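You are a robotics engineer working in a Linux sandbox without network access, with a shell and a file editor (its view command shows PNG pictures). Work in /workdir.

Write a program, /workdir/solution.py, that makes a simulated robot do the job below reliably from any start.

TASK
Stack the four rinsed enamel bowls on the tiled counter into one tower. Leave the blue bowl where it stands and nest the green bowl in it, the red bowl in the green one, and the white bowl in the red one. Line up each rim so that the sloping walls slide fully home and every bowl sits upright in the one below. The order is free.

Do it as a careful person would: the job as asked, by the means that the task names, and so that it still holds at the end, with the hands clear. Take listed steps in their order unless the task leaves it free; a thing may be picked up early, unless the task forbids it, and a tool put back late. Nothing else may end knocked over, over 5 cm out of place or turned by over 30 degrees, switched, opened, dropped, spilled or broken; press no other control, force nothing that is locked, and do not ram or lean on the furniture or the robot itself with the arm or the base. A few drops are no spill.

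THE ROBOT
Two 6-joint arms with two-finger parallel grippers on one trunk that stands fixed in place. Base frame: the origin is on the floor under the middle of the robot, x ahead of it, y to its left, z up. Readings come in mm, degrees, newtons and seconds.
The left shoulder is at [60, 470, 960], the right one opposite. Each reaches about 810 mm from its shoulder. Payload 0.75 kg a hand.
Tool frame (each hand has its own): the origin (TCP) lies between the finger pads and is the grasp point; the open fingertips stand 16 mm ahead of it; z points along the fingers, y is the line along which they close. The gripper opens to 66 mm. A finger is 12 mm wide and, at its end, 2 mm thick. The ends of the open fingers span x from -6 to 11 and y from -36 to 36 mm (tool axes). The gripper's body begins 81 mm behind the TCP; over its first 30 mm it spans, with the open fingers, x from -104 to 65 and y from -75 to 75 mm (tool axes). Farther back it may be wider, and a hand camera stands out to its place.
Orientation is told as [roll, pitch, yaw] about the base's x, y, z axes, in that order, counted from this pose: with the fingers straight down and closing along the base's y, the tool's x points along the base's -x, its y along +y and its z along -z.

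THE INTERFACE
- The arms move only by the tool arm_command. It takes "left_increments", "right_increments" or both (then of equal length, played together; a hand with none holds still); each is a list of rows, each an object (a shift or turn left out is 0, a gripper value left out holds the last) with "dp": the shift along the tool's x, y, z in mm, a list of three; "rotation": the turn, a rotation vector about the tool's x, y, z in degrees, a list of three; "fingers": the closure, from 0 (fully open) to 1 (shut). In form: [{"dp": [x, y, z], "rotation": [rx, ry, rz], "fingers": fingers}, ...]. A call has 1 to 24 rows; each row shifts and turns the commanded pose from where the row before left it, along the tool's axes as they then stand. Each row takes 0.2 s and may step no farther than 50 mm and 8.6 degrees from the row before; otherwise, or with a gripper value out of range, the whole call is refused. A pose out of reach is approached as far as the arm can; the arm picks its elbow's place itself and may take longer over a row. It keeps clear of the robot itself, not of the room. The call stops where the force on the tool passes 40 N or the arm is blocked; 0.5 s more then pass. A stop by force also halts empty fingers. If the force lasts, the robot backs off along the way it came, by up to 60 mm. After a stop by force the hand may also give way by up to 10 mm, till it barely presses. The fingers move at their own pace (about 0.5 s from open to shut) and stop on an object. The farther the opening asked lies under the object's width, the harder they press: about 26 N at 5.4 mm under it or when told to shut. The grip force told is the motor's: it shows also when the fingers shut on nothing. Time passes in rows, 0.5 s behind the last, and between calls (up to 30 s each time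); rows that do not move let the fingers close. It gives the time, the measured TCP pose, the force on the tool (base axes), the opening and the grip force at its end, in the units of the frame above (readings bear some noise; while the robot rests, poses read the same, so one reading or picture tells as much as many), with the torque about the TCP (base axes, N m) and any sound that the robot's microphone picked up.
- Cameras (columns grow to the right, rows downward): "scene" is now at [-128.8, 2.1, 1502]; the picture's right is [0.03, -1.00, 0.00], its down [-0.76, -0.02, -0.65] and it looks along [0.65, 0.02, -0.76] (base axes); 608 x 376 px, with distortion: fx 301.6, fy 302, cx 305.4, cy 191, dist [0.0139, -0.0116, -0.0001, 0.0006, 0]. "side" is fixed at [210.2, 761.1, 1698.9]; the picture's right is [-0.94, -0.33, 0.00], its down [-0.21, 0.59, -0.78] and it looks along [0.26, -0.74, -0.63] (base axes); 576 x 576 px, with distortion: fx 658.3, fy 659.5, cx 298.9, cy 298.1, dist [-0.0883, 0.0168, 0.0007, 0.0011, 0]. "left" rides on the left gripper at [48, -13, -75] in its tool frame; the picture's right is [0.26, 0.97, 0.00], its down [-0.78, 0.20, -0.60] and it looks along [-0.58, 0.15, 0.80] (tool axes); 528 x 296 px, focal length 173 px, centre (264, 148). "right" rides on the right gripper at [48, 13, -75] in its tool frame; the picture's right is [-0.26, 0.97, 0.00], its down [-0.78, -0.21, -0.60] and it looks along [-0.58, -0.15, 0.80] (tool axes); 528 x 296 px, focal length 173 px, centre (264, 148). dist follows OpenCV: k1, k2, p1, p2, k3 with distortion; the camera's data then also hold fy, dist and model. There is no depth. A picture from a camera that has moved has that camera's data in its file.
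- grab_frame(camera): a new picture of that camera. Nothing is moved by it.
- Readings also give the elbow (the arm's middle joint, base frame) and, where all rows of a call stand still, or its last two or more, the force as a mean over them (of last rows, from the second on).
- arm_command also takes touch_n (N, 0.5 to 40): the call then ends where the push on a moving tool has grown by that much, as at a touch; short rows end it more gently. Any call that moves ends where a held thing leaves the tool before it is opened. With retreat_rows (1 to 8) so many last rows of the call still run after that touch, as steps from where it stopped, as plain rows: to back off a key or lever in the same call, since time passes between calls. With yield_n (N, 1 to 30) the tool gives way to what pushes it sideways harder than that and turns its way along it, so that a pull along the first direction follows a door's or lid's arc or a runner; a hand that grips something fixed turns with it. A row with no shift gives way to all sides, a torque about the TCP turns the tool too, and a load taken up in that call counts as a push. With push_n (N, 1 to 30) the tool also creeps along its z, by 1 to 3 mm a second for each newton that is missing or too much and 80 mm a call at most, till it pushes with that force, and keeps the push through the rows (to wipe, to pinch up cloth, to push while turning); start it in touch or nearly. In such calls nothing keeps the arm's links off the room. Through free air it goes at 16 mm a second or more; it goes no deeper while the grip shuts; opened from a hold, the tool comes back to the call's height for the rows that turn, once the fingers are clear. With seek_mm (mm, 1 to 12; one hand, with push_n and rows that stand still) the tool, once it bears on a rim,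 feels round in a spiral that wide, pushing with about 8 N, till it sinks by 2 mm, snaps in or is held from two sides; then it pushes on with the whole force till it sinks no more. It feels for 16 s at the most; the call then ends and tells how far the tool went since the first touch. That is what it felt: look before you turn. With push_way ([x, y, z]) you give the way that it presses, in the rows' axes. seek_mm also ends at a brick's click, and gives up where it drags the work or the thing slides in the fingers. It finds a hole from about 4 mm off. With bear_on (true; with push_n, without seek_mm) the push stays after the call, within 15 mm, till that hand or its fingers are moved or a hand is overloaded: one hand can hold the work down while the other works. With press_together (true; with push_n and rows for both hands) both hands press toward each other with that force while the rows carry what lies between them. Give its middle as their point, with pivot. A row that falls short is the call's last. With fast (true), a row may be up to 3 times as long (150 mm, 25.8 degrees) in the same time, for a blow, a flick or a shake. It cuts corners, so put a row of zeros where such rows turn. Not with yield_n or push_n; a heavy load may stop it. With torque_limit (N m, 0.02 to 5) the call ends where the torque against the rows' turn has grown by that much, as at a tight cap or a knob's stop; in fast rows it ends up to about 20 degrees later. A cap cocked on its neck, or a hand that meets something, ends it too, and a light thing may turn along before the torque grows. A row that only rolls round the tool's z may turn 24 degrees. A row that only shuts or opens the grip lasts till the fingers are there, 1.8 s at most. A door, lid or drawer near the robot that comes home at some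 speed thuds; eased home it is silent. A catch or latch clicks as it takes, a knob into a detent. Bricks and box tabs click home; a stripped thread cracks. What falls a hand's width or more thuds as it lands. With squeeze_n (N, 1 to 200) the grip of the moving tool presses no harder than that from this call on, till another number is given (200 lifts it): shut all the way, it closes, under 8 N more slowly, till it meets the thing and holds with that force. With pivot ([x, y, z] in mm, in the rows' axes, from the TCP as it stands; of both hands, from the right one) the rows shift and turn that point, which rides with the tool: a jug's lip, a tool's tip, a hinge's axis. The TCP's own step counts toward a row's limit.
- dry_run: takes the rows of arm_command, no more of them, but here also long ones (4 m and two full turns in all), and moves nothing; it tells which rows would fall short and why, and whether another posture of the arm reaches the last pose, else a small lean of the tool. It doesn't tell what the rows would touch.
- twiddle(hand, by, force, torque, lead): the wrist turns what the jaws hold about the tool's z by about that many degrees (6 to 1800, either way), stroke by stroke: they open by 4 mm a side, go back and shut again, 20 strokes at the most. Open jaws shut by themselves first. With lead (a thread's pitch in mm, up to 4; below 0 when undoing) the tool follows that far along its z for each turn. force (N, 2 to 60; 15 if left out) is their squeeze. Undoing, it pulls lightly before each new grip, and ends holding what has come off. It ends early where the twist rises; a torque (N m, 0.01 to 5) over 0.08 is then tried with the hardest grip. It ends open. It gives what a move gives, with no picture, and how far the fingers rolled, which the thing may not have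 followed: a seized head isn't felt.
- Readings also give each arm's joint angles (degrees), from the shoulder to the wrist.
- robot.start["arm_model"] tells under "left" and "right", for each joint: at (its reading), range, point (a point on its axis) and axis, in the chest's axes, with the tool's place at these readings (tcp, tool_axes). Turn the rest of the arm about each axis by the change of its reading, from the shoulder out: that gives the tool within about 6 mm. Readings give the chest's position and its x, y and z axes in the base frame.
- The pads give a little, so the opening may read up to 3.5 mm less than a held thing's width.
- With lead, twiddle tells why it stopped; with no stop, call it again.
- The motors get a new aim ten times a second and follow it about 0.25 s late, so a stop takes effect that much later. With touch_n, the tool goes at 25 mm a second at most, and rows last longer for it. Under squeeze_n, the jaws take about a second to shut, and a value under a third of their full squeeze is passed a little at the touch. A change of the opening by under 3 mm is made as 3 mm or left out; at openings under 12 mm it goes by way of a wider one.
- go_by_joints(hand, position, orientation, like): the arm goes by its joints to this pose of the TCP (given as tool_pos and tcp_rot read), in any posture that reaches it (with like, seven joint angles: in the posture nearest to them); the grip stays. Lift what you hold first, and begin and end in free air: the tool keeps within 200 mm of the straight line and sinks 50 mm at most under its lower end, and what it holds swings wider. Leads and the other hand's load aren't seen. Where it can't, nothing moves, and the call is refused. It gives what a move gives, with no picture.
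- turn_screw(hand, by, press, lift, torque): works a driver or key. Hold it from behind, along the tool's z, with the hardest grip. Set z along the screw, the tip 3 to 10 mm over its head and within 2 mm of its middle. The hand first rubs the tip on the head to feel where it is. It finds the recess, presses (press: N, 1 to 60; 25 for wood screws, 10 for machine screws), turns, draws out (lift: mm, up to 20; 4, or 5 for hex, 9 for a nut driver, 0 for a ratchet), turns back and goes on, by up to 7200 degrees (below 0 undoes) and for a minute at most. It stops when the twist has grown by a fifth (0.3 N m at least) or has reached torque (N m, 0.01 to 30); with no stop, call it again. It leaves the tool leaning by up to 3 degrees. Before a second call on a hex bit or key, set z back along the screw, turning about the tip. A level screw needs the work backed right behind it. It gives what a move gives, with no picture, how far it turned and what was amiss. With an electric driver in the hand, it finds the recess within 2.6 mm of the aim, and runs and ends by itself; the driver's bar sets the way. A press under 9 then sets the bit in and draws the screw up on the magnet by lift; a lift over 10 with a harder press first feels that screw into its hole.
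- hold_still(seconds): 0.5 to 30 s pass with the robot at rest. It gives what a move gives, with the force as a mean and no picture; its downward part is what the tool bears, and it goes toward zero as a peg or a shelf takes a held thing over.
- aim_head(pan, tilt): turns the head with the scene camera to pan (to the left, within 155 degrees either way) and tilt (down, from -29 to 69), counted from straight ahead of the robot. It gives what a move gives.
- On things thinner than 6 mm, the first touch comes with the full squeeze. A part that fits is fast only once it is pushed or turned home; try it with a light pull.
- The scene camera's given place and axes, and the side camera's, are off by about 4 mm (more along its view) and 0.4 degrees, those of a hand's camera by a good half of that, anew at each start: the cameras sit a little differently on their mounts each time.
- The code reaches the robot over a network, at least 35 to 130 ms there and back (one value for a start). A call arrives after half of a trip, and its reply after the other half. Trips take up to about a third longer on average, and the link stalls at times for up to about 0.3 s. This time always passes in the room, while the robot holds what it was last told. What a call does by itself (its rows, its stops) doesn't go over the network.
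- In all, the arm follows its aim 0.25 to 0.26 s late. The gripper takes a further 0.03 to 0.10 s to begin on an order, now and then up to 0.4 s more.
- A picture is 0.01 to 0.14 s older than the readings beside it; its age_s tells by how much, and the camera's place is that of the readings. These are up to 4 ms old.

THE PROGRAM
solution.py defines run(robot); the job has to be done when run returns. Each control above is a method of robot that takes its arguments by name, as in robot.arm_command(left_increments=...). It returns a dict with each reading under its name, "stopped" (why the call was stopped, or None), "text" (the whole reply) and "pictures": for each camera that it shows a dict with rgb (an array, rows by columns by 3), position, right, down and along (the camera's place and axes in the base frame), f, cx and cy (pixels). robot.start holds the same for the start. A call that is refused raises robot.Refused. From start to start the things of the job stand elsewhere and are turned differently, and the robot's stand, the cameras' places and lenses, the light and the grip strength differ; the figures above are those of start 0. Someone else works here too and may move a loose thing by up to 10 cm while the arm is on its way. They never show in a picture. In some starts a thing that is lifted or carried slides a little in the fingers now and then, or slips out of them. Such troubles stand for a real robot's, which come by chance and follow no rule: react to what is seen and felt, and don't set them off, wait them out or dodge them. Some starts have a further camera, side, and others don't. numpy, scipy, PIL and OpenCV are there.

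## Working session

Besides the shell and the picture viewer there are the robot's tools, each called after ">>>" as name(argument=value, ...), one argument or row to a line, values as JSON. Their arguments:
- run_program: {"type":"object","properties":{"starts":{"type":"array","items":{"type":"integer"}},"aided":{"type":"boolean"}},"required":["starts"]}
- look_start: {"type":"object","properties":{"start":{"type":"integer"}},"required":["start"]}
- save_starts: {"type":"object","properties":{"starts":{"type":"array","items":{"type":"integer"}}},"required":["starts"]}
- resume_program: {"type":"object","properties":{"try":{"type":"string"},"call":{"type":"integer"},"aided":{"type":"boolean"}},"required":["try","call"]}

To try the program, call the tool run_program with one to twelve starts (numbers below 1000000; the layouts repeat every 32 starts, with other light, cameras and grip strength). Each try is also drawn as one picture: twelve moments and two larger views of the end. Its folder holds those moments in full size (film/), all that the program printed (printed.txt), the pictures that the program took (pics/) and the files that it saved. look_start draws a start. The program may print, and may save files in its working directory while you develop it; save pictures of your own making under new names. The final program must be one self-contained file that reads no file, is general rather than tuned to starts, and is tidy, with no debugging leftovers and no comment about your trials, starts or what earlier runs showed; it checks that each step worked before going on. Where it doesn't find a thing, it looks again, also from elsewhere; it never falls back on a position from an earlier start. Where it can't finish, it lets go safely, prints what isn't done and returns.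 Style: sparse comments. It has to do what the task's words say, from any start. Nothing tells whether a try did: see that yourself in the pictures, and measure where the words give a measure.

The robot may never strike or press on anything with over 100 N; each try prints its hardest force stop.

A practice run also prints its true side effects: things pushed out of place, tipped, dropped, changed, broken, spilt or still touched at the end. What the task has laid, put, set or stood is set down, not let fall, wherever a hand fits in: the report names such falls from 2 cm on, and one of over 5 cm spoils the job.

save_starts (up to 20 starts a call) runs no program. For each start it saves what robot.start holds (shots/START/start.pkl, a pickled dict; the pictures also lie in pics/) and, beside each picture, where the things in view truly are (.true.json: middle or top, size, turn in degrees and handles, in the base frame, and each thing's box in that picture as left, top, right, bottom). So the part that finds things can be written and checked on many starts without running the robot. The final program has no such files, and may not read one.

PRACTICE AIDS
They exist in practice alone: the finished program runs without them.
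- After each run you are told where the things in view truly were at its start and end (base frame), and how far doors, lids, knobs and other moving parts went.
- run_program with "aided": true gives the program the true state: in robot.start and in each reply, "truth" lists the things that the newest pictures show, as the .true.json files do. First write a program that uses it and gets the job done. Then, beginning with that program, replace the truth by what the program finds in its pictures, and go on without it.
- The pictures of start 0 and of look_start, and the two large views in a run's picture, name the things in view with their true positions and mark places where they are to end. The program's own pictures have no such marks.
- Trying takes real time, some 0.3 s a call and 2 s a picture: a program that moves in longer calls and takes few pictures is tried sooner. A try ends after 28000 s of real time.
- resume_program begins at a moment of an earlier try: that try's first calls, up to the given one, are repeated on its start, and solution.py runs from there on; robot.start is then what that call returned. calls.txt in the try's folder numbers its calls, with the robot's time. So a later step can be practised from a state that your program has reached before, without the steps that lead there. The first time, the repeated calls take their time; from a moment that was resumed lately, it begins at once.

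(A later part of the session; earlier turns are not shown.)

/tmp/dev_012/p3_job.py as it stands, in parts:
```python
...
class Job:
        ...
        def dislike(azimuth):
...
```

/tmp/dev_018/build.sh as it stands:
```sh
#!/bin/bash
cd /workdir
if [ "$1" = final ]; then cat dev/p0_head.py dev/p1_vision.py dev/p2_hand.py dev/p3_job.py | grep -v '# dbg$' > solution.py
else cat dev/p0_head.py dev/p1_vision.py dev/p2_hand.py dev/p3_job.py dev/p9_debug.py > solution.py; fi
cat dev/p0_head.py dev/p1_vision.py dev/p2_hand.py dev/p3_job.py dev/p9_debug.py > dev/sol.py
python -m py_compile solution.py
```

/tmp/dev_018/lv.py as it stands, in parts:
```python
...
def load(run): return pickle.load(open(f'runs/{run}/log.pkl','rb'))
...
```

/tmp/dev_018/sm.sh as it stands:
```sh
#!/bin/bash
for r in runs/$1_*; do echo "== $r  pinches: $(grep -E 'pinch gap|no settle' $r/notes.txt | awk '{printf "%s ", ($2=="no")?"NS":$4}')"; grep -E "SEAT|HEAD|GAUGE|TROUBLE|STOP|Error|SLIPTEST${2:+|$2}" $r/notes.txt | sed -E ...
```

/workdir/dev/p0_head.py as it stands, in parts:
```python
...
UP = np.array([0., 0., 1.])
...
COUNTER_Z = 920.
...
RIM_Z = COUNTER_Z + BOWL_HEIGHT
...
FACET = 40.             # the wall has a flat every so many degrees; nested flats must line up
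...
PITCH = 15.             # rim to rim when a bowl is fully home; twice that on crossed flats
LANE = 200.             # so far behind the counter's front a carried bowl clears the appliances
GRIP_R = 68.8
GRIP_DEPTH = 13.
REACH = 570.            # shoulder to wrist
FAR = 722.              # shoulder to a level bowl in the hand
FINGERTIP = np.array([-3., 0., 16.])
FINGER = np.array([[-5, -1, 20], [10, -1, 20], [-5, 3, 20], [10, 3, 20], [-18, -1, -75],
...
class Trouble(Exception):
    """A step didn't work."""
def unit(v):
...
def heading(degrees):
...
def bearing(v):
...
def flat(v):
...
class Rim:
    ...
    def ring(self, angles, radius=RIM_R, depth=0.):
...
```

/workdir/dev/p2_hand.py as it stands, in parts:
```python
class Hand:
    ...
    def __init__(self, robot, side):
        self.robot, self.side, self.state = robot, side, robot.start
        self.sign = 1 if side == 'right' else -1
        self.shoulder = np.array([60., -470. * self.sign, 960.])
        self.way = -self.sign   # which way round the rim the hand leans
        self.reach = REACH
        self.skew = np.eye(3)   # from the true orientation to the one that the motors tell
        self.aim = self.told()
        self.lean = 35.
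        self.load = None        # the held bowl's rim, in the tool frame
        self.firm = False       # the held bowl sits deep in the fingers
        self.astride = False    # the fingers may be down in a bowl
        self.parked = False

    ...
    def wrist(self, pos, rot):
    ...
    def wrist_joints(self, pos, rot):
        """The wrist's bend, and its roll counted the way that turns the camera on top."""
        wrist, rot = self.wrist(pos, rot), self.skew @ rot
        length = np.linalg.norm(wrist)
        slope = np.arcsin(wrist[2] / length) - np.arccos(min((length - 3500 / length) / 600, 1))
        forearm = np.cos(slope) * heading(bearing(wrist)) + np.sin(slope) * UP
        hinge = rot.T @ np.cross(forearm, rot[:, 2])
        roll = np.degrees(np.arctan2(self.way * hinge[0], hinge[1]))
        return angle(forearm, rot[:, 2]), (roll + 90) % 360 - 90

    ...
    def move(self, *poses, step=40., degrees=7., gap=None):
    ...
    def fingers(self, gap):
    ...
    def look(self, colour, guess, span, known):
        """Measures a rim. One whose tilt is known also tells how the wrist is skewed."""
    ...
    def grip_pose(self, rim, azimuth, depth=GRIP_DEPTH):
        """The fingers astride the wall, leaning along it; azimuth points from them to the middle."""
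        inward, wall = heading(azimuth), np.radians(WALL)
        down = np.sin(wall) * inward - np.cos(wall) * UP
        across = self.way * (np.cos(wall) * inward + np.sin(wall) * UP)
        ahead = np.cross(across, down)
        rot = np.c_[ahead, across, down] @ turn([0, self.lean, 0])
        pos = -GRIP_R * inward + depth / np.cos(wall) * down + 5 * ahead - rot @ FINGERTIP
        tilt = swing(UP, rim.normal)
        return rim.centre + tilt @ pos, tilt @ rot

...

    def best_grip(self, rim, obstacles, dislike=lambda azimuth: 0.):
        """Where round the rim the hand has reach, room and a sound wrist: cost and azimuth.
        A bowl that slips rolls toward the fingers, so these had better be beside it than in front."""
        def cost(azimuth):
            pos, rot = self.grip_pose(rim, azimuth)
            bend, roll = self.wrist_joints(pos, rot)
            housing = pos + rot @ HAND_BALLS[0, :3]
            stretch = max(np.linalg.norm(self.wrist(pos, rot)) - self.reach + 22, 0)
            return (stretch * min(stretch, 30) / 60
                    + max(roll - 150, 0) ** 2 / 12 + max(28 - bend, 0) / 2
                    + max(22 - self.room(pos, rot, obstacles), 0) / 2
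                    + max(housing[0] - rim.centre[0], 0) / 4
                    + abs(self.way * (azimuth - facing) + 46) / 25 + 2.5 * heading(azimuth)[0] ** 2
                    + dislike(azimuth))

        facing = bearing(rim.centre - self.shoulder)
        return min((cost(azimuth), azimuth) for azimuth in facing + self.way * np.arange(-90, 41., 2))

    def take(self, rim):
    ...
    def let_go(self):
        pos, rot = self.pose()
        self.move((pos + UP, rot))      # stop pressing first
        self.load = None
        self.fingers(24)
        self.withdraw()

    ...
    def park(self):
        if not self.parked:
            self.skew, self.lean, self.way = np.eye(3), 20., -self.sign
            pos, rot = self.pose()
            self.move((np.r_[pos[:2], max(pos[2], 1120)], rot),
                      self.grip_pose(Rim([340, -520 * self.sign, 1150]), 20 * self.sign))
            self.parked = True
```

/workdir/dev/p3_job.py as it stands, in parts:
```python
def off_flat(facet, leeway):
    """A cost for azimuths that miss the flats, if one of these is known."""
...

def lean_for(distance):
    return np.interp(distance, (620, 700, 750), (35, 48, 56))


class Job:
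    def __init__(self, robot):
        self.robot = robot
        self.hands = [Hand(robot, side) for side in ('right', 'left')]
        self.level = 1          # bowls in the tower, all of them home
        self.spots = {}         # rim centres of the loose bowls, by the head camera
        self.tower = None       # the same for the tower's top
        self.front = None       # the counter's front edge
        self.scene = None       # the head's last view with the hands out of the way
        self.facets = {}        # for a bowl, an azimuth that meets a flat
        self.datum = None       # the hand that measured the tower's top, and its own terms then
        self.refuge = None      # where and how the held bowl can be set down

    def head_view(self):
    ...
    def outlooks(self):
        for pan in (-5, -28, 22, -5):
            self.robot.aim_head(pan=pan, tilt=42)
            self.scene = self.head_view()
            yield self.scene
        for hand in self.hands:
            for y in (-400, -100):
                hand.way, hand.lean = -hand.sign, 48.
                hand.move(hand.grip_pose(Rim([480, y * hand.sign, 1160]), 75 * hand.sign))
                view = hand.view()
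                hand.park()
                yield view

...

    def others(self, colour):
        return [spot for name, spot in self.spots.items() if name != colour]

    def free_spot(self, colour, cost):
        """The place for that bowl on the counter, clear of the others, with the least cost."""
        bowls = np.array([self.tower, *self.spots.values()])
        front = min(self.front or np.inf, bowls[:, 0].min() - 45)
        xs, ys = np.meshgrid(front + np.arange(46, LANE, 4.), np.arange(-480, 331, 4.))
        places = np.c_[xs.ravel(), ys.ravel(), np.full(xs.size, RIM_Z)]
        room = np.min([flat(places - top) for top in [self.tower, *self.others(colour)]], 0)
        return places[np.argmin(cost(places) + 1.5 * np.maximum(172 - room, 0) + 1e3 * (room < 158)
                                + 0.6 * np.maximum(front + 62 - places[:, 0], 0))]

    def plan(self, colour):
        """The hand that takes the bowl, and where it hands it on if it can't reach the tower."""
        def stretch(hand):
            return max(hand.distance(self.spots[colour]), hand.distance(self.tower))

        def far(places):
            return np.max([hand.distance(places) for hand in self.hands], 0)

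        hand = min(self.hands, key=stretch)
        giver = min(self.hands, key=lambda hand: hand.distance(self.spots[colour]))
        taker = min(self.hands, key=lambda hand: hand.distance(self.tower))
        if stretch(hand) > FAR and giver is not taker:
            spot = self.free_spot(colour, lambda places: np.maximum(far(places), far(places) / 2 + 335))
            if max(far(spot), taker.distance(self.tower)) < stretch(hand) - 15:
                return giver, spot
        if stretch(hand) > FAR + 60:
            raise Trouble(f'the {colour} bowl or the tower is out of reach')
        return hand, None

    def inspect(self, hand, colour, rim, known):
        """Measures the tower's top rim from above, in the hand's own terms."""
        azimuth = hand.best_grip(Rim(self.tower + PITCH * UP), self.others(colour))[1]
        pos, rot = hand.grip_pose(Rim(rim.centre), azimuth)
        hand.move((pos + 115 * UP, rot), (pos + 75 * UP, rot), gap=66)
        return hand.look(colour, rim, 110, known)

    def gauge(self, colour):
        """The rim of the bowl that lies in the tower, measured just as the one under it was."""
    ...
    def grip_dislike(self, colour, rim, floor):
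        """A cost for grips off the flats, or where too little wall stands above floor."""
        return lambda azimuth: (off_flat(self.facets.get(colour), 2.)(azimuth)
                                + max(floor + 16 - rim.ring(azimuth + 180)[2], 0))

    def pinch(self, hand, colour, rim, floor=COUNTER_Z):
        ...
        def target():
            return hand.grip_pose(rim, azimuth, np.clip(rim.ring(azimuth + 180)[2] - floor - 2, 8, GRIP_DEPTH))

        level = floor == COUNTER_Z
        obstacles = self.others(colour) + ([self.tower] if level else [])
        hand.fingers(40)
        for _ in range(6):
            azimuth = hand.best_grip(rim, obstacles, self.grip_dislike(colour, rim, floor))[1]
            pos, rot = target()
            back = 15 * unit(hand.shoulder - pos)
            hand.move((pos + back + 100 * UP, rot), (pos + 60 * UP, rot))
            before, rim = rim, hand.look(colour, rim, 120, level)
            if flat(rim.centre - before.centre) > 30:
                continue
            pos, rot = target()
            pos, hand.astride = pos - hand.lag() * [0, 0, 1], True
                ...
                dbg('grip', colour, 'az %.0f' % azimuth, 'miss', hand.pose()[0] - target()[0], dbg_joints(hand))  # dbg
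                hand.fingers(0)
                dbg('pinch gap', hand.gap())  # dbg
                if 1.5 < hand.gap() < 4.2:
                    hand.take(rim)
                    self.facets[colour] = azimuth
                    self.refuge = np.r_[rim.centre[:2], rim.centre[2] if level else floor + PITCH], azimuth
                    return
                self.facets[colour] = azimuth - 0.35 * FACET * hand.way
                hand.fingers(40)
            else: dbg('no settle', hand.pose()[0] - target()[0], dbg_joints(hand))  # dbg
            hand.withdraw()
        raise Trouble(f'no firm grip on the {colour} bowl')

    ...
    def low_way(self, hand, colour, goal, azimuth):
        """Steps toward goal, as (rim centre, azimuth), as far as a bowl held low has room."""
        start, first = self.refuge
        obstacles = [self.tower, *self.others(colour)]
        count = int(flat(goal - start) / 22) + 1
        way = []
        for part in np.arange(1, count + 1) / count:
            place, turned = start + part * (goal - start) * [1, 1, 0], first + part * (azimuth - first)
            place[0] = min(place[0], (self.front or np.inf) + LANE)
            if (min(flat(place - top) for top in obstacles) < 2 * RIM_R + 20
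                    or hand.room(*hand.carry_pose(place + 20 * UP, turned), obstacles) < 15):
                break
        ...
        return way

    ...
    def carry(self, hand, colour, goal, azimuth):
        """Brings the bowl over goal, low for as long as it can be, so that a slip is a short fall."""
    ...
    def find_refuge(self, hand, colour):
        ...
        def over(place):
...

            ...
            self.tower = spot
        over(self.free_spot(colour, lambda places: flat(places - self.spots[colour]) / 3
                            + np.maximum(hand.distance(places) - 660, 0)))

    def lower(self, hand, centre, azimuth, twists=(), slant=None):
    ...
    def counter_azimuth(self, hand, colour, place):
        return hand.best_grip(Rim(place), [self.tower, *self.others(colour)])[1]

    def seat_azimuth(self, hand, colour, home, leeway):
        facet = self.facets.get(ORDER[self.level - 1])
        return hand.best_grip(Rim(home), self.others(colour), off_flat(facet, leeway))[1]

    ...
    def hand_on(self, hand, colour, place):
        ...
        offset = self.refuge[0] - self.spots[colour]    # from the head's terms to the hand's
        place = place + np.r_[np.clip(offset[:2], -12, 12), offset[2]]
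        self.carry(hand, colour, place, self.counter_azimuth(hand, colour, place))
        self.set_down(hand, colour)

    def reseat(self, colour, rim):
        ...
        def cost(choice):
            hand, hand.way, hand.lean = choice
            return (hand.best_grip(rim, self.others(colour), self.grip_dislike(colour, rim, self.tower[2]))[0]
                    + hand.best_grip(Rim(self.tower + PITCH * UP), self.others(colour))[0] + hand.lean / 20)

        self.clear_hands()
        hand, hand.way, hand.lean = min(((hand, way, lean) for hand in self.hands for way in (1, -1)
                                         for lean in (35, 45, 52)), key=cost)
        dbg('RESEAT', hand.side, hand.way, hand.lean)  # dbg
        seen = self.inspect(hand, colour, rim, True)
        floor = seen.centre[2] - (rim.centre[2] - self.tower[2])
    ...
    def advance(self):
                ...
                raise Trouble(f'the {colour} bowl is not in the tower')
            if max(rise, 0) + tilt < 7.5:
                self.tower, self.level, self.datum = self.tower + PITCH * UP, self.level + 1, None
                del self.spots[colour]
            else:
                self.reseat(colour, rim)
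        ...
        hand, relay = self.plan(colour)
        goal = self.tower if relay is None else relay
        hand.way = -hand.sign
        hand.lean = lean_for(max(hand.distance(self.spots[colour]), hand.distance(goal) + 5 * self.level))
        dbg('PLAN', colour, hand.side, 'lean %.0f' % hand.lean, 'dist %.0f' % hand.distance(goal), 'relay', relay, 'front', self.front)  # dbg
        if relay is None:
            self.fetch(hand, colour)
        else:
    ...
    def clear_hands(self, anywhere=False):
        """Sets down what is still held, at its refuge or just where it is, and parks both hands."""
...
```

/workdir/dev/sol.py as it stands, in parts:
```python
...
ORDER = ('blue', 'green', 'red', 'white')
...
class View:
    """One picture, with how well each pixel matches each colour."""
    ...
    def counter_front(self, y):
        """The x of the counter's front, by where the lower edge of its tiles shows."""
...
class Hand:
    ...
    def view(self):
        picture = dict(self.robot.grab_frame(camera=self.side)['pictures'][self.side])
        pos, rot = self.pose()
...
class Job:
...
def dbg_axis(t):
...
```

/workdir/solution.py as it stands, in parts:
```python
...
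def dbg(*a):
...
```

```bash
cd /workdir && cat dev/t_relay.py; echo -----; cat dev/t_clear.py; echo -----; cat dev/sm.sh; echo -----; cat dev/nt.sh; echo ----; cat dev/pp.sh; ls; ls shots | head -50; ls dev
```

```text
import numpy as np,sys
sys.path.insert(0,'dev'); import sol
from sol import *
class R: start={s+k:v for s in('left','right') for k,v in(('_tcp_rot',[0,0,0]),('_tool_pos',[0,0,0]))}
H={s:Hand(R,s) for s in('left','right')}
LAY={1:(594,-34,435,'right',(2,)),2:(617,25,435,'left',(1,3)),5:(606,30,435,'left',(1,3)),6:(635,29,485,'left',(1,3)),13:(631,86,435,'left',(1,3)),17:(641,76,435,'left',(1,3)),18:(571,49,435,'left',(1,3)),22:(657,60,485,'left',(1,3))}
def window(h,spot,top,level):
    h.lean=lean_for(max(h.distance(spot),h.distance(top)+5*level))
    f=bearing(spot-h.shoulder); n=0
    for az in f+h.way*np.arange(-90,41,2.):
        pos,rot=h.grip_pose(Rim(spot),az); b,r=h.wrist_joints(pos,rot)
        n+=2*(h.room(pos,rot,[top])>3 and np.linalg.norm(h.wrist(pos,rot))<566 and r<155)
    return n
for k,(x,y,front,side,levels) in LAY.items():
    h=H[side]; g=H['left' if side=='right' else 'right']; level=levels[-1]
    top=np.array([x,y,981+15*(level-1.)])
    ys=np.arange(-40,-161,-15)*(1 if side=='left' else -1)
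    print('layout',k,'direct %.0f'%g.distance(top),'taker %.0f'%h.distance(top),'level',level,' ys',ys)
    for dx in (46,62):
        print('    dx',dx,' '.join('%3d(%3d,%3d)'%(window(h,s,top,level),flat(s-top),h.distance(s)) for s in (np.array([front+dx,yy,981.]) for yy in ys)))
-----
import pickle,glob,numpy as np,sys
sys.path.insert(0,'dev'); import sol
res=[]
for f in sorted(glob.glob('runs/*/log.pkl')):
    if not any(f.startswith('runs/'+p) for p in sys.argv[1:]): continue
    L=pickle.load(open(f,'rb')); worst=(99,)
    for i,l in enumerate(L):
        if l.get('rim') is None or 'skew' not in l: continue
        side=l['cam']; s=l['state']
        rot=sol.Rotation.from_euler('xyz',s[side+'_tcp_rot'],degrees=True).as_matrix()*[-1,1,-1]
        rot=l['skew'].T@rot; pos=np.array(s[side+'_tool_pos']); c=l['rim'][0]
        if not 25<s[side+'_finger_gap']<45 or (pos+rot@sol.FINGERTIP-c)[2]>8: continue
        T=[sol.dbg_axis(t) for t in l['truth'] if 'bowl' in t['name'] and 'centre' in t]
        if not T: continue
        me=min(T,key=lambda t:np.linalg.norm(t-c))
        if np.linalg.norm(me-c)>35: continue
        O=[t+c-me for t in T if sol.flat(t-me)>100]
        if not O: continue
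        pos=pos-sol.UP*(13+(pos+rot@sol.FINGERTIP-c)[2])
        r=sol.Hand.room(pos,rot,O)
        if r<worst[0]: worst=(r,i,l['colour'],side,min(sol.flat(o-c) for o in O))
    if worst[0]<22: res.append((f[5:-8],)+worst)
for r in sorted(res,key=lambda r:r[1]): print('%s clear %.0f look %d %s %s dist %.0f'%r)
-----
#!/bin/bash
for r in runs/$1_*; do echo "== $r  pinches: $(grep -E 'pinch gap|no settle|resqueeze' $r/notes.txt | awk '{printf "%s ", ($2=="no")?"NS":($2=="resqueeze")?$3">":$4}')"; grep -E "SEAT|HEAD|GAUGE|TROUBLE|STOP|Error|SLIPTEST${2:+|$2}" $r/notes.txt | sed -E 's/ +/ /g; s/\[ /[/g; s/front.*//; s/lag \[[^]]*\] \[[^]]*\]//' | cut -c1-200; done
-----
#!/bin/bash
# nt.sh run from to [pattern to drop]
awk -v a=$2 -v b=$3 '$1>=a && $1<=b' runs/$1/notes.txt | grep -v -E "${4:-survey|tower check}" | sed -E 's/ +/ /g; s/\[ /[/g; s/vs guess/g/; s/tipdepth/dep/; s/vs true/t/' | cut -c1-210
----
#!/bin/bash
python - "$@" <<'EOP'
import re,sys
for r in sys.argv[1:]:
    print('==',r); L=open(f'runs/{r}/notes.txt').read().split('\n')
    for i,l in enumerate(L):
        if 'PLAN' in l or 'RESEAT' in l: print(l[:50])
        m=re.search(r' grip (\w+) az (-?\d+) miss (\[.*?\]) (d \d+)',l)
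        if m:
            y=float(re.search(r'yaw ([\d.]+)',L[i-1]).group(1)); az=int(m.group(2)); s=1 if az>0 else -1
            print('   az',az,'yaw',y,'phi %.0f'%((s*(az-y)+20)%40-20),m.group(3),m.group(4),[k.split()[-1] for k in L[i+1:i+3] if 'gap' in k and 'look' not in k or 'resq' in k])
EOP
__pycache__
dev
m0.png
m1.png
m2.png
pics
runs
shots
solution.py
start0
summ.py
summ2.py
v.png
v2.png
0
1
10
11
12
13
14
15
16
17
18
19
2
20
21
22
23
3
4
5
6
7
8
9
base.py
build.sh
crops.py
cs.py
e1.py
e2.py
e3.py
e4.py
e5.py
e6.py
fr.py
ik.py
lg.py
lv.py
lv2.py
mont.py
nt.sh
p0_head.py
p1_vision.py
p2_hand.py
p3_job.py
p9_debug.py
pp.sh
reach.py
show.py
sm.sh
sol.py
t_anchor.py
t_blue.py
t_blue2.py
t_clear.py
t_cons.py
t_cov.py
t_far.py
t_head.py
t_hess.py
t_hz.py
t_inh.py
t_lean.py
t_moved.py
t_pinch.py
t_reg.py
t_relay.py
t_seat.py
t_seq.py
t_stripe.py
t_survey.py
t_why.py
t_zoom.py
vt.py
vt2.py
x1.py
```

```bash
cd /workdir && grep -H GAUGE runs/01[5-9]_*/notes.txt runs/02*_*/notes.txt | python -c "
import sys,re
rows=[]
for l in sys.stdin:
    m=re.search(r'runs/(\S+)/notes.*GAUGE (\w+) \d+ rise (\S+) tilt (\S+).*TRUE (.*)',l)
    if not m: continue
    T=re.findall(r'\((-?\d+),(-?\d+),(\d+) t(\d+) y(\d+)\)',m.group(5))
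    rows.append((float(m.group(3)),float(m.group(4)),m.group(1),m.group(2),[(int(t[2]),int(t[3])) for t in T]))
print(len(rows))
for r in sorted(rows,key=lambda r:-(max(r[0],0)+r[1]))[:45]: print(r)
"
```

```text
121
(14.6, 7.0, '019_start44', 'green', [(981, 0), (1010, 7)])
(14.4, 3.3, '019_start35', 'green', [(981, 0), (1010, 1)])
(7.4, 8.3, '019_start38', 'white', [(981, 0), (996, 0), (1011, 0), (1032, 8)])
(8.3, 6.3, '021_start102', 'white', [(981, 0), (996, 0), (1011, 0), (1030, 6)])
(1.9, 7.9, '021_start102', 'green', [(981, 0), (1000, 6)])
(2.1, 6.2, '019_start38', 'green', [(981, 0), (999, 5)])
(4.3, 3.3, '021_start83', 'red', [(981, 0), (996, 0), (1014, 4)])
(4.7, 1.1, '018_start6', 'red', [(981, 0), (996, 1), (1013, 3)])
(4.0, 1.8, '020_start73', 'red', [(981, 0), (996, 0), (1013, 3)])
(2.9, 2.7, '019_start55', 'white', [(981, 0), (996, 0), (1011, 0), (1028, 2)])
(4.8, 0.6, '020_start74', 'white', [(981, 0), (996, 0), (1011, 0), (1026, 0)])
(4.0, 1.2, '020_start70', 'white', [(981, 0), (996, 0), (1011, 0), (1027, 2)])
(3.1, 1.5, '020_start68', 'white', [(981, 0), (996, 0), (1011, 0), (1026, 0)])
(3.2, 1.2, '018_start20', 'red', [(981, 0), (996, 0), (1013, 2)])
(3.1, 1.3, '020_start74', 'green', [(981, 0), (996, 0)])
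(3.5, 0.7, '020_start64', 'red', [(981, 0), (996, 0), (1011, 0)])
(2.1, 2.0, '020_start75', 'white', [(981, 0), (996, 0), (1011, 0), (1026, 0)])
(2.8, 1.3, '021_start79', 'red', [(981, 0), (996, 0), (1011, 0)])
(3.3, 0.8, '021_start86', 'white', [(981, 0), (996, 0), (1011, 0), (1026, 0)])
(1.7, 2.3, '018_start21', 'red', [(981, 0), (996, 0), (1013, 2)])
(2.3, 1.7, '021_start80', 'white', [(981, 0), (996, 0), (1012, 2), (1027, 2)])
(2.3, 1.6, '019_start42', 'green', [(981, 0), (997, 2)])
(3.1, 0.7, '020_start70', 'red', [(981, 0), (996, 0), (1011, 0)])
(2.6, 1.0, '018_start9', 'white', [(981, 0), (996, 0), (1011, 0), (1026, 0)])
(2.0, 1.5, '018_start9', 'green', [(981, 0), (996, 0)])
(2.4, 1.1, '021_start82', 'white', [(981, 0), (996, 0), (1011, 0), (1026, 0)])
(1.6, 1.8, '019_start55', 'green', [(981, 0), (996, 1)])
(1.7, 1.6, '020_start75', 'red', [(981, 0), (996, 0), (1011, 0)])
(2.2, 1.0, '018_start12', 'red', [(981, 0), (996, 1), (1013, 2)])
(0.5, 2.6, '018_start14', 'white', [(981, 0), (996, 0), (1011, 0), (1026, 0)])
(0.5, 2.6, '018_start6', 'white', [(981, 0), (996, 0), (1012, 2), (1027, 1)])
(-0.4, 3.1, '020_start66', 'green', [(981, 0), (996, 0)])
(3.0, 0.1, '020_start67', 'red', [(981, 0), (996, 0), (1013, 2)])
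(2.3, 0.8, '021_start86', 'red', [(981, 0), (996, 0), (1011, 1)])
(1.6, 1.4, '018_start23', 'white', [(981, 0), (996, 0), (1011, 0), (1027, 1)])
(1.7, 1.3, '019_start35', 'red', [(981, 0), (996, 0), (1011, 0)])
(-0.8, 3.0, '019_start38', 'red', [(981, 0), (996, 0), (1011, 0)])
(-0.3, 3.0, '019_start42', 'white', [(981, 0), (996, 0), (1011, 0), (1026, 0)])
(1.2, 1.8, '020_start64', 'white', [(981, 0), (996, 0), (1011, 0), (1026, 0)])
(1.2, 1.7, '020_start65', 'white', [(981, 0), (996, 0), (1012, 1), (1027, 1)])
(1.7, 1.2, '020_start71', 'red', [(981, 0), (996, 0), (1011, 0)])
(0.7, 2.1, '018_start14', 'green', [(981, 0), (996, 0)])
(1.3, 1.5, '020_start65', 'green', [(981, 0), (996, 1)])
(1.5, 1.3, '021_start80', 'red', [(981, 0), (996, 0), (1012, 1)])
(2.0, 0.7, '018_start3', 'red', [(981, 0), (996, 0), (1011, 1)])
```

```bash
cd /workdir && cp -r dev /tmp/dev_021 && python - <<'EOF'
import re
def sub(path, old, new, count=1):
    s = open(path).read()
    assert s.count(old) >= 1, (path, old)
    if count == 1: assert s.count(old) == 1, (path, old, s.count(old))
    open(path, 'w').write(s.replace(old, new))

H, P2, P3 = 'dev/p0_head.py', 'dev/p2_hand.py', 'dev/p3_job.py'
sub(H, "FAR = 722.              # shoulder to a level bowl in the hand\n",
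       "FAR = 715.              # shoulder to a level bowl in the hand\nBARRED = 1e3            # the cost of what can't be done\n")

sub(P2, "        self.way = -self.sign   # which way round the rim the hand leans\n", "")
sub(P2, "np.arctan2(self.way * hinge[0], hinge[1])", "np.arctan2(-self.sign * hinge[0], hinge[1])")
sub(P2, "across = self.way * (np.cos(wall)", "across = -self.sign * (np.cos(wall)")
sub(P2, "        pos = -GRIP_R * inward + depth / np.cos(wall) * down + 5 * ahead - rot @ FINGERTIP\n",
        "        lead = 0.8 * depth * np.tan(np.radians(self.lean)) - 6     # centres the pads' patch on the wall\n"
        "        pos = -GRIP_R * inward + depth / np.cos(wall) * down + lead * ahead - rot @ FINGERTIP\n")
sub(P2, '''    def best_grip(self, rim, obstacles, dislike=lambda azimuth: 0.):
        """Where round the rim the hand has reach, room and a sound wrist: cost and azimuth.
        A bowl that slips rolls toward the fingers, so these had better be beside it than in front."""
''', '''    def grips(self, rim, obstacles, dislike=lambda azimuth: 0.):
        """(cost, azimuth) round the rim, best first. The hand needs reach, room and a sound wrist.
        A bowl that slips rolls toward the fingers, so these had better be beside it than in front."""
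''')
sub(P2, '''            return (stretch * min(stretch, 30) / 60
                    + max(roll - 150, 0) ** 2 / 12 + max(28 - bend, 0) / 2
                    + max(22 - self.room(pos, rot, obstacles), 0) / 2
                    + max(housing[0] - rim.centre[0], 0) / 4
                    + abs(self.way * (azimuth - facing) + 46) / 25 + 2.5 * heading(azimuth)[0] ** 2
                    + dislike(azimuth))

        facing = bearing(rim.centre - self.shoulder)
        return min((cost(azimuth), azimuth) for azimuth in facing + self.way * np.arange(-90, 41., 2))
''', '''            room = self.room(pos, rot, obstacles)
            return (stretch * min(stretch, 30) / 60
                    + max(roll - 150, 0) ** 2 / 12 + max(28 - bend, 0) / 2
                    + max(22 - room, 0) / 2 + BARRED * (room < 1)
                    + max(housing[0] - rim.centre[0], 0) / 4
                    + abs(self.sign * (azimuth - facing) - 46) / 25 + 2.5 * heading(azimuth)[0] ** 2
                    + dislike(azimuth))

        facing = bearing(rim.centre - self.shoulder)
        return sorted((cost(azimuth), azimuth) for azimuth in facing + self.sign * np.arange(-40, 91., 2))

    def best_azimuth(self, *arguments):
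        return self.grips(*arguments)[0][1]
''')
sub(P2, "        self.fingers(24)\n", "        self.fingers(40)\n")
sub(P2, "self.skew, self.lean, self.way = np.eye(3), 20., -self.sign", "self.skew, self.lean = np.eye(3), 20.")

sub(P3, '''def lean_for(distance):
    return np.interp(distance, (620, 700, 750), (35, 48, 56))


''', '')
sub(P3, "                hand.way, hand.lean = -hand.sign, 48.\n", "                hand.lean = 48.\n")
sub(P3, "        self.refuge = None      # where and how the held bowl can be set down\n",
        "        self.refuge = None      # where and how the held bowl can be set down\n"
        "        self.reseats = 0\n")
s = open(P3).read()
a, b = s.index("    def others(self, colour):"), s.index("    def inspect(self")
s = s[:a] + '''    def others(self, colour):
        return [spot for name, spot in self.spots.items() if name != colour]

    def obstacles(self, colour):
        return [self.tower, *self.others(colour)]

    def free_spots(self, colour):
        """Places on the counter for that bowl, each with a cost for being near the edge or another."""
        bowls = np.array([self.tower, *self.spots.values()])
        front = min(self.front or np.inf, bowls[:, 0].min() - 45)
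        xs, ys = np.meshgrid(front + np.arange(46, LANE, 16.), np.arange(-480, 331, 10.))
        places = np.c_[xs.ravel(), ys.ravel(), np.full(xs.size, RIM_Z)]
        room = np.min([flat(places - top) for top in self.obstacles(colour)], 0)
        return places, np.maximum(178 - room, 0) / 3 + BARRED * (room < 164) + 3 * (places[:, 0] < front + 60)

    def lean_for(self, hand, spot, goal):
        distance = max(hand.distance(spot), hand.distance(goal) + 5 * self.level)
        return np.interp(distance, (620, 700, 750), (35, 48, 56))

    def effort(self, hand, colour, spot, goal):
        """How awkward it is for that hand to bring the bowl from spot to goal. To be sure of a flat,
        it needs a choice of grips."""
        if max(hand.distance(spot), hand.distance(goal)) > FAR + 65:
            return BARRED
        hand.lean = self.lean_for(hand, spot, goal)
        return hand.grips(Rim(spot), self.obstacles(colour))[10][0] + max(hand.distance(goal) - FAR, 0) / 3

    def plan(self, colour):
        """The hand that takes the bowl, and the place where it hands it on, if that is easier."""
        spot = self.spots[colour]
        plans = [(self.effort(hand, colour, spot, self.tower), hand, None) for hand in self.hands]
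        if min(plan[0] for plan in plans) > 9:
            for place, cost in zip(*self.free_spots(colour)):
                if cost < BARRED and max(hand.distance(place) for hand in self.hands) < FAR + 25:
                    plans += [(cost + self.effort(giver, colour, spot, place)
                               + self.effort(taker, colour, place, self.tower), giver, place)
                              for giver, taker in (self.hands, self.hands[::-1])]
        dbg('plans', ['%.1f' % plan[0] for plan in plans[:2]], len(plans), '%.1f' % min([plan[0] for plan in plans[2:]], default=-1))  # dbg
        cost, hand, place = min(plans, key=lambda plan: plan[0])
        if cost >= BARRED:
            raise Trouble(f'no hand can bring the {colour} bowl to the tower')
        hand.lean = self.lean_for(hand, spot, self.tower if place is None else place)
        return hand, place

''' + s[b:]
open(P3, 'w').write(s)
sub(P3, "hand.best_grip(Rim(self.tower + PITCH * UP), self.others(colour))[1]\n        pos, rot = hand.grip_pose(Rim(rim.centre), azimuth)",
        "hand.best_azimuth(Rim(self.tower + PITCH * UP), self.others(colour))\n        pos, rot = hand.grip_pose(Rim(rim.centre), azimuth)")
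sub(P3, "max(floor + 16 - rim.ring(azimuth + 180)[2], 0))", "max(floor + 20 - rim.ring(azimuth + 180)[2], 0))")
sub(P3, '''            return hand.grip_pose(rim, azimuth, np.clip(rim.ring(azimuth + 180)[2] - floor - 2, 8, GRIP_DEPTH))

        level = floor == COUNTER_Z
        obstacles = self.others(colour) + ([self.tower] if level else [])
        hand.fingers(40)
        for _ in range(6):
            azimuth = hand.best_grip(rim, obstacles, self.grip_dislike(colour, rim, floor))[1]
            pos, rot = target()
            back = 15 * unit(hand.shoulder - pos)
            hand.move((pos + back + 100 * UP, rot), (pos + 60 * UP, rot))
            before, rim = rim, hand.look(colour, rim, 120, level)
            if flat(rim.centre - before.centre) > 30:
                continue
''', '''            wall = rim.ring(azimuth + 180)[2] - floor
            return hand.grip_pose(rim, azimuth, np.clip(wall - 6, 8, GRIP_DEPTH))

        level, start = floor == COUNTER_Z, rim.centre
        obstacles = self.obstacles(colour) if level else self.others(colour)
        hand.fingers(40)
        for _ in range(6 if level else 2):
            seen = [top + (rim.centre - start) for top in obstacles]
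            cost, azimuth = hand.grips(rim, seen, self.grip_dislike(colour, rim, floor))[0]
            if cost >= BARRED:
                raise Trouble(f'no room to grip the {colour} bowl')
            pos, rot = target()
            back = 15 * unit(hand.shoulder - pos)
            hand.move((pos + back + 100 * UP, rot), (pos + 60 * UP, rot))
            rim = hand.look(colour, rim, 120, level)
            if flat(rim.centre - start) > 40:
                raise Trouble(f'the {colour} bowl was moved')
''')
sub(P3, "azimuth - 0.35 * FACET * hand.way", "azimuth + 0.38 * FACET * hand.sign")
sub(P3, "        obstacles = [self.tower, *self.others(colour)]\n        count", "        obstacles = self.obstacles(colour)\n        count")
sub(P3, '''        over(self.free_spot(colour, lambda places: flat(places - self.spots[colour]) / 3
                            + np.maximum(hand.distance(places) - 660, 0)))
''', '''        places, costs = self.free_spots(colour)
        costs += flat(places - self.spots[colour]) / 15 + np.maximum(hand.distance(places) - 660, 0) / 5
        over(places[costs.argmin()])
''')
sub(P3, "hand.best_grip(Rim(place), [self.tower, *self.others(colour)])[1]", "hand.best_azimuth(Rim(place), self.obstacles(colour))")
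sub(P3, "hand.best_grip(Rim(home), self.others(colour), off_flat(facet, leeway))[1]", "hand.best_azimuth(Rim(home), self.others(colour), off_flat(facet, leeway))")
sub(P3, '''        place = place + np.r_[np.clip(offset[:2], -12, 12), offset[2]]
        self.carry(hand, colour, place, self.counter_azimuth(hand, colour, place))
''', '''        azimuth = self.counter_azimuth(hand, colour, place)
        drift = 6 * heading(azimuth - 90 * hand.sign)   # the press pushes the hand ahead
        self.carry(hand, colour, place + np.r_[np.clip(offset[:2], -12, 12), offset[2]] - drift, azimuth)
''')
sub(P3, '''            hand, hand.way, hand.lean = choice
            return (hand.best_grip(rim, self.others(colour), self.grip_dislike(colour, rim, self.tower[2]))[0]
                    + hand.best_grip(Rim(self.tower + PITCH * UP), self.others(colour))[0] + hand.lean / 20)

        self.clear_hands()
        hand, hand.way, hand.lean = min(((hand, way, lean) for hand in self.hands for way in (1, -1)
                                         for lean in (35, 45, 52)), key=cost)
        dbg('RESEAT', hand.side, hand.way, hand.lean)  # dbg
''', '''            hand, hand.lean = choice
            return (hand.grips(rim, self.others(colour), self.grip_dislike(colour, rim, self.tower[2]))[0][0]
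                    + hand.grips(Rim(self.tower + PITCH * UP), self.others(colour))[0][0] + hand.lean / 20)

        self.clear_hands()
        self.reseats += 1
        hand, hand.lean = min(((hand, lean) for hand in self.hands for lean in (35, 45, 52)), key=cost)
        dbg('RESEAT', hand.side, hand.lean)  # dbg
''')
sub(P3, '''            if max(rise, 0) + tilt < 7.5:
                self.tower, self.level, self.datum = self.tower + PITCH * UP, self.level + 1, None
                del self.spots[colour]
''', '''            if rise < 8 and max(rise, 0) + tilt < 9 + 2 * min(self.reseats, 3):
                self.tower, self.level = self.tower + PITCH * UP, self.level + 1
                self.datum, self.reseats = None, 0
                del self.spots[colour]
''')
sub(P3, '''        goal = self.tower if relay is None else relay
        hand.way = -hand.sign
        hand.lean = lean_for(max(hand.distance(self.spots[colour]), hand.distance(goal) + 5 * self.level))
        dbg('PLAN', colour, hand.side, 'lean %.0f' % hand.lean, 'dist %.0f' % hand.distance(goal), 'relay', relay, 'front', self.front)  # dbg
''', '''        dbg('PLAN', colour, hand.side, 'lean %.0f' % hand.lean, 'dist %.0f' % hand.distance(self.tower if relay is None else relay), 'relay', relay, 'front', self.front)  # dbg
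''')
EOF
dev/build.sh; grep -n "\.way\|best_grip\|free_spot\b" solution.py; cat shots/1/pics/*scene*.true.json | head -60; ls shots/1 shots/1/pics
```

```text
{"time_s": 0.0, "things": [{"name": "enamel bowl", "centre": [504.0, -210.0, 951.0], "size": [145.0, 148.0, 61.0], "yaw": 90.0, "tilt": 0, "foot_top_z": [920.0, 981.0], "box": [312, 202, 359, 240]}, {"name": "enamel bowl", "top": [594.0, -34.0, 924.0], "size": [64.0, 64.0], "yaw": 4.0}, {"name": "enamel bowl", "centre": [519.0, 234.0, 951.0], "size": [145.0, 148.0, 61.0], "yaw": -68.0, "tilt": 0, "foot_top_z": [920.0, 981.0], "box": [150, 216, 206, 259]}, {"name": "enamel bowl", "top": [504.0, -212.0, 924.0], "size": [64.0, 64.0], "yaw": 90.0}, {"name": "enamel bowl", "centre": [525.0, -457.0, 951.0], "size": [145.0, 148.0, 61.0], "yaw": 79.0, "tilt": 0, "foot_top_z": [920.0, 981.0], "box": [382, 189, 432, 225]}, {"name": "enamel bowl", "top": [518.0, 236.0, 924.0], "size": [64.0, 64.0], "yaw": -68.0}, {"name": "enamel bowl", "centre": [596.0, -34.0, 951.0], "size": [145.0, 148.0, 61.0], "yaw": 4.0, "tilt": 0, "foot_top_z": [920.0, 981.0], "box": [249, 192, 296, 228]}]}shots/1:
pics
start.pkl

shots/1/pics:
000_left.json
000_left.png
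000_left.true.json
000_right.json
000_right.png
000_right.true.json
000_scene.json
000_scene.png
000_scene.true.json
000_side.json
000_side.png
000_side.true.json
```

```bash
cd /workdir && cat > dev/t_plan.py <<'EOF'
import numpy as np,sys,json,time,pickle
sys.path.insert(0,'dev'); import sol
from sol import *
class R: start={s+k:v for s in('left','right') for k,v in(('_tcp_rot',[0,0,0]),('_tool_pos',[0,0,0]))}
for k in range(24):
    T=json.load(open(f'shots/{k}/pics/000_scene.true.json'))['things']
    P=sorted([t['top'] for t in T if 'top' in t and 'bowl' in t['name']],key=lambda p:-p[1])
    if len(P)!=4: print(k,'only',len(P)); continue
    S={n:np.array([p[0],p[1],RIM_Z]) for n,p in zip(('red','blue','green','white'),P)}
    job=Job(R); job.tower=S.pop('blue'); job.spots=S
    st=pickle.load(open(f'shots/{k}/start.pkl','rb')); job.front=View(st['pictures']['scene']).counter_front(0.)
    out=[]
    for c in ORDER[1:]:
        for _ in range(3):
            t=time.time(); sol.LINES.clear()
            try: h,p=job.plan(c)
            except Trouble as e: out.append(f'{c} FAIL {sol.LINES}'); break
            info=sol.LINES[-1].split('plans')[1].replace("'",'')
            g=job.tower if p is None else p
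            out.append(f"{c[0]}:{h.side[0]}{h.distance(g):.0f}"+(info if '-1.0' not in info else '(%.0f)'%min(eval(info.split(']')[0]+']')))+('' if p is None else f' -> ({p[0]-job.front:.0f},{p[1]:.0f}) r{flat(p-job.tower):.0f} {time.time()-t:.1f}s'))
            if p is None: break
            job.spots[c]=p
        job.tower=job.tower+PITCH*UP; job.level+=1; del job.spots[c]
    print(k,job.front,job.tower[:2],' | '.join(out))
EOF
python dev/t_plan.py
```

```text
0 only 3
1 only 3
2 only 3
3 only 3
4 only 3
5 only 3
6 only 3
7 only 3
8 only 3
9 only 3
10 only 3
11 only 3
12 only 3
13 only 2
14 only 3
15 only 3
16 only 3
17 only 3
18 only 3
19 only 3
20 only 3
21 only 3
22 only 3
23 only 3
```

```bash
cd /workdir && python - <<'EOF'
s=open('dev/t_plan.py').read()
s=s.replace("""    T=json.load(open(f'shots/{k}/pics/000_scene.true.json'))['things']
    P=sorted([t['top'] for t in T if 'top' in t and 'bowl' in t['name']],key=lambda p:-p[1])
""","""    import glob; P=[]
    for f in glob.glob(f'shots/{k}/pics/*.true.json'):
        for t in json.load(open(f))['things']:
            if 'centre' in t and 'bowl' in t['name']:
                a=dbg_axis(t)
                if all(flat(a-b)>20 for b in P): P.append(a)
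    P=sorted(P,key=lambda p:-p[1])
""").replace("job.tower[:2],","job.tower[:2].round(),")
open('dev/t_plan.py','w').write(s)
EOF
python dev/t_plan.py
```

```text
0 438.0 [505.  12.] g:r656(1) | r:l639(1) | w:r656(2)
1 428.0 [594. -34.] g:r689(1) | r:l734(8) | w:r689(2)
2 434.0 [617.  25.] g:r566 [11.4, 1000.0] 26 4.3 -> (46,-90) r179 0.5s | g:l713(1) | r:l713(1) | w:r566 [12.3, 1000.0] 30 5.3 -> (46,-90) r179 0.5s | w:l713(1)
3 386.0 [560.   1.] g:r687(1) | r:l685(2) | w:r687(2)
4 384.0 [532.   0.] g:r666(1) | r:l666(1) | w:r666(2)
5 428.0 [606.  30.] g:r562 [9.6, 1000.0] 36 4.6 -> (46,-90) r178 0.6s | g:l701(1) | r:l701(1) | w:r562 [10.5, 1000.0] 36 5.2 -> (46,-90) r178 0.6s | w:l701(1)
6 only 3
7 330.0 [484.  16.] g:r645(1) | r:l621(1) | w:r645(2)
8 only 3
9 378.0 [560. -40.] g:r659(1) | r:l714(1) | w:r659(2)
10 334.0 [463.  -6.] g:r615(1) | r:l623(1) | w:r615(2)
11 446.0 [495.  16.] g:r652(1) | r:l629(1) | w:r652(2)
12 476.0 [560.   7.] g:r691(1) | r:l682(2) | w:r691(2)
13 444.0 [631.  85.] g:r613 [1000.0, 1000.0] 80 1.1 -> (62,-50) r184 0.9s | g:l688(0) | r:l688(2) | w:r613 [1000.0, 1000.0] 80 2.2 -> (62,-50) r184 0.8s | w:l688(0)
14 334.0 [469.  73.] g:r680(3) | r:l570(1) | w:r680(2)
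15 328.0 [529.  51.] g:r701(1) | r:l629(1) | w:r701(2)
16 only 3
17 432.0 [641.  76.] g:r597 [1000.0, 1000.0] 118 1.1 -> (62,-60) r200 1.4s | g:l702(0) | r:l702(2) | w:r590 [1000.0, 1000.0] 118 1.9 -> (62,-70) r207 1.3s | w:l702(0)
18 436.0 [571.  49.] g:r729(6) | r:l662(1) | w:r729(7)
19 only 3
20 338.0 [521.  40.] g:r688(2) | r:l631(1) | w:r688(3)
21 338.0 [512.  40.] g:r681(1) | r:l624(1) | w:r681(2)
22 only 3
23 440.0 [577.  17.] g:r711(1) | r:l687(1) | w:r711(2)
```

```bash
cd /workdir && python - <<'EOF'
import glob,pickle,re,sys,numpy as np
sys.path.insert(0,'dev'); import sol
out={}
for f in sorted(glob.glob('runs/02*/log.pkl')+glob.glob('runs/01[5-9]*/log.pkl')):
    k=int(re.search(r'start(\d+)',f).group(1))%32
    L=pickle.load(open(f,'rb')); l=L[0]
    P=sorted([sol.dbg_axis(t) for t in l['truth'] if 'centre' in t and 'bowl' in t['name']],key=lambda p:-p[1])
    if len(P)==4: out[k]=(np.array(P),sol.View(l['pic']).counter_front(0.))
print(sorted(out)); pickle.dump(out,open('dev/layouts.pkl','wb'))
s=open('dev/t_plan.py').read()
a=s.index('for k in range(24):'); b=s.index('    S={n')
s=s[:a]+"for k,(P,front) in sorted(pickle.load(open('dev/layouts.pkl','rb')).items()):\n"+s[b:]
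s=s.replace("st=pickle.load(open(f'shots/{k}/start.pkl','rb')); job.front=View(st['pictures']['scene']).counter_front(0.)","job.front=front")
open('dev/t_plan.py','w').write(s)
EOF
python dev/t_plan.py
```

```text
[]
```

```bash
cd /workdir && ls runs | tail -30; ls runs/021_start82; python - <<'EOF'
import pickle
L=pickle.load(open('runs/021_start82/log.pkl','rb'))
for l in L[:2]: print(l['cam'],[ (t['name'],t.get('centre')) for t in l['truth']])
EOF
```

```text
019_start33
019_start35
019_start38
019_start42
019_start44
019_start55
020_start64
020_start65
020_start66
020_start67
020_start68
020_start69
020_start70
020_start71
020_start72
020_start73
020_start74
020_start75
021_start102
021_start76
021_start77
021_start78
021_start79
021_start80
021_start81
021_start82
021_start83
021_start84
021_start85
021_start86
calls.txt
film
film.png
log.pkl
notes.txt
pics
printed.txt
solution.py
scene [('enamel bowl', [504.0, -209.0, 951.0]), ('enamel bowl', None), ('enamel bowl', [564.0, 262.0, 951.0]), ('enamel bowl', None), ('enamel bowl', [646.0, -466.0, 951.0]), ('enamel bowl', None), ('pink dish cloth', [387.0, -734.0, 921.0]), ('stove oven dial', [390.0, 657.0, 833.0]), ('stove front right knob', [391.0, 814.0, 833.0])]
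right [('enamel bowl', [504.0, -209.0, 951.0]), ('enamel bowl', None), ('enamel bowl', [564.0, 262.0, 951.0]), ('enamel bowl', None), ('enamel bowl', [646.0, -466.0, 951.0]), ('enamel bowl', None), ('right hot plate heat dial', [738.0, -380.0, 959.0]), ('left hot plate heat dial', [739.0, -160.0, 959.0]), ('enamel bowl', [572.0, 47.0, 951.0]), ('stove oven dial', [390.0, 657.0, 833.0]), ('dish cabinet right drawer', [587.0, -328.0, 709.0]), ('hot plate', [855.0, -270.0, 957.0]), ('stove front right knob', [391.0, 814.0, 833.0])]
```

```bash
cd /workdir && python - <<'EOF'
import glob,pickle,re,sys,numpy as np
sys.path.insert(0,'dev'); import sol
out={}
for f in sorted(glob.glob('runs/02*/log.pkl')+glob.glob('runs/01[5-9]*/log.pkl')):
    k=int(re.search(r'start(\d+)',f).group(1))%32
    L=pickle.load(open(f,'rb')); P=[]
    for l in L[:3]:
        for t in l['truth']:
            if 'centre' in t and 'bowl' in t['name']:
                a=sol.dbg_axis(t)
                if all(sol.flat(a-b)>40 for b in P): P.append(a)
    P=sorted(P,key=lambda p:-p[1])
    if len(P)==4: out[k]=(np.array(P),sol.View(L[0]['pic']).counter_front(0.))
print(sorted(out)); pickle.dump(out,open('dev/layouts.pkl','wb'))
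EOF
python dev/t_plan.py
```

```text
[0, 1, 2, 3, 4, 5, 6, 7, 8, 9, 10, 11, 12, 13, 14, 15, 16, 17, 18, 19, 20, 21, 22, 23]
0 428.0 [505.  12.] g:r656(1) | r:l639(1) | w:r656(2)
1 438.0 [594. -34.] g:r689(1) | r:l734(8) | w:r689(2)
2 430.0 [617.  25.] g:r563 [11.4, 1000.0] 34 4.3 -> (46,-90) r182 0.6s | g:l713(1) | r:l713(1) | w:r563 [12.3, 1000.0] 42 5.3 -> (46,-90) r182 0.7s | w:l713(1)
3 382.0 [560.   1.] g:r687(1) | r:l685(2) | w:r687(2)
4 380.0 [532.   0.] g:r666(1) | r:l666(1) | w:r666(2)
5 434.0 [606.  30.] g:r553 [9.6, 1000.0] 22 6.2 -> (46,-110) r188 0.4s | g:l701(3) | r:l701(1) | w:r560 [10.5, 1000.0] 22 7.2 -> (46,-100) r181 0.4s | w:l701(3)
6 476.0 [635.  29.] g:r762 [17.3, 1000.0] 6 21.7 | r:l725(4) | w:r762 [17.4, 1000.0] 6 21.4
7 330.0 [484.  16.] g:r645(1) | r:l621(1) | w:r645(2)
8 436.0 [492.  28.] g:r659(1) | r:l618(1) | w:r659(2)
9 378.0 [560. -40.] g:r659(1) | r:l714(1) | w:r659(2)
10 336.0 [463.  -6.] g:r615(1) | r:l623(1) | w:r615(2)
11 440.0 [495.  16.] g:r652(1) | r:l629(1) | w:r652(2)
12 474.0 [560.   7.] g:r691(1) | r:l682(2) | w:r691(2)
13 420.0 [631.  85.] g:r588 [1000.0, 1000.0] 150 1.1 -> (62,-60) r208 1.8s | g:l688(0) | r:l688(2) | w:r588 [1000.0, 1000.0] 150 2.2 -> (62,-60) r208 1.6s | w:l688(0)
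14 328.0 [469.  73.] g:r680(3) | r:l570(1) | w:r680(2)
15 328.0 [529.  51.] g:r701(1) | r:l629(1) | w:r701(2)
16 380.0 [542. -10.] g:r666(1) | r:l680(2) | w:r666(2)
17 436.0 [641.  76.] g:r600 [1000.0, 1000.0] 102 1.1 -> (62,-60) r197 1.2s | g:l702(0) | r:l702(2) | w:r600 [1000.0, 1000.0] 102 1.9 -> (62,-60) r197 1.1s | w:l702(0)
18 432.0 [571.  49.] g:r729(6) | r:l662(1) | w:r729(7)
19 434.0 [609. -14.] g:r714(1) | r:l731(7) | w:r714(2)
20 330.0 [521.  40.] g:r688(2) | r:l631(1) | w:r688(3)
21 338.0 [512.  40.] g:r681(1) | r:l624(1) | w:r681(2)
22 486.0 [657.  60.] g:r619 [1000.0, 1000.0] 16 9.4 -> (46,-70) r180 0.2s | g:l724(6) | r:l724(5) | w:r619 [1000.0, 1000.0] 16 10.0 -> (46,-70) r180 0.2s | w:l724(6)
23 424.0 [577.  17.] g:r711(1) | r:l687(1) | w:r711(2)
```

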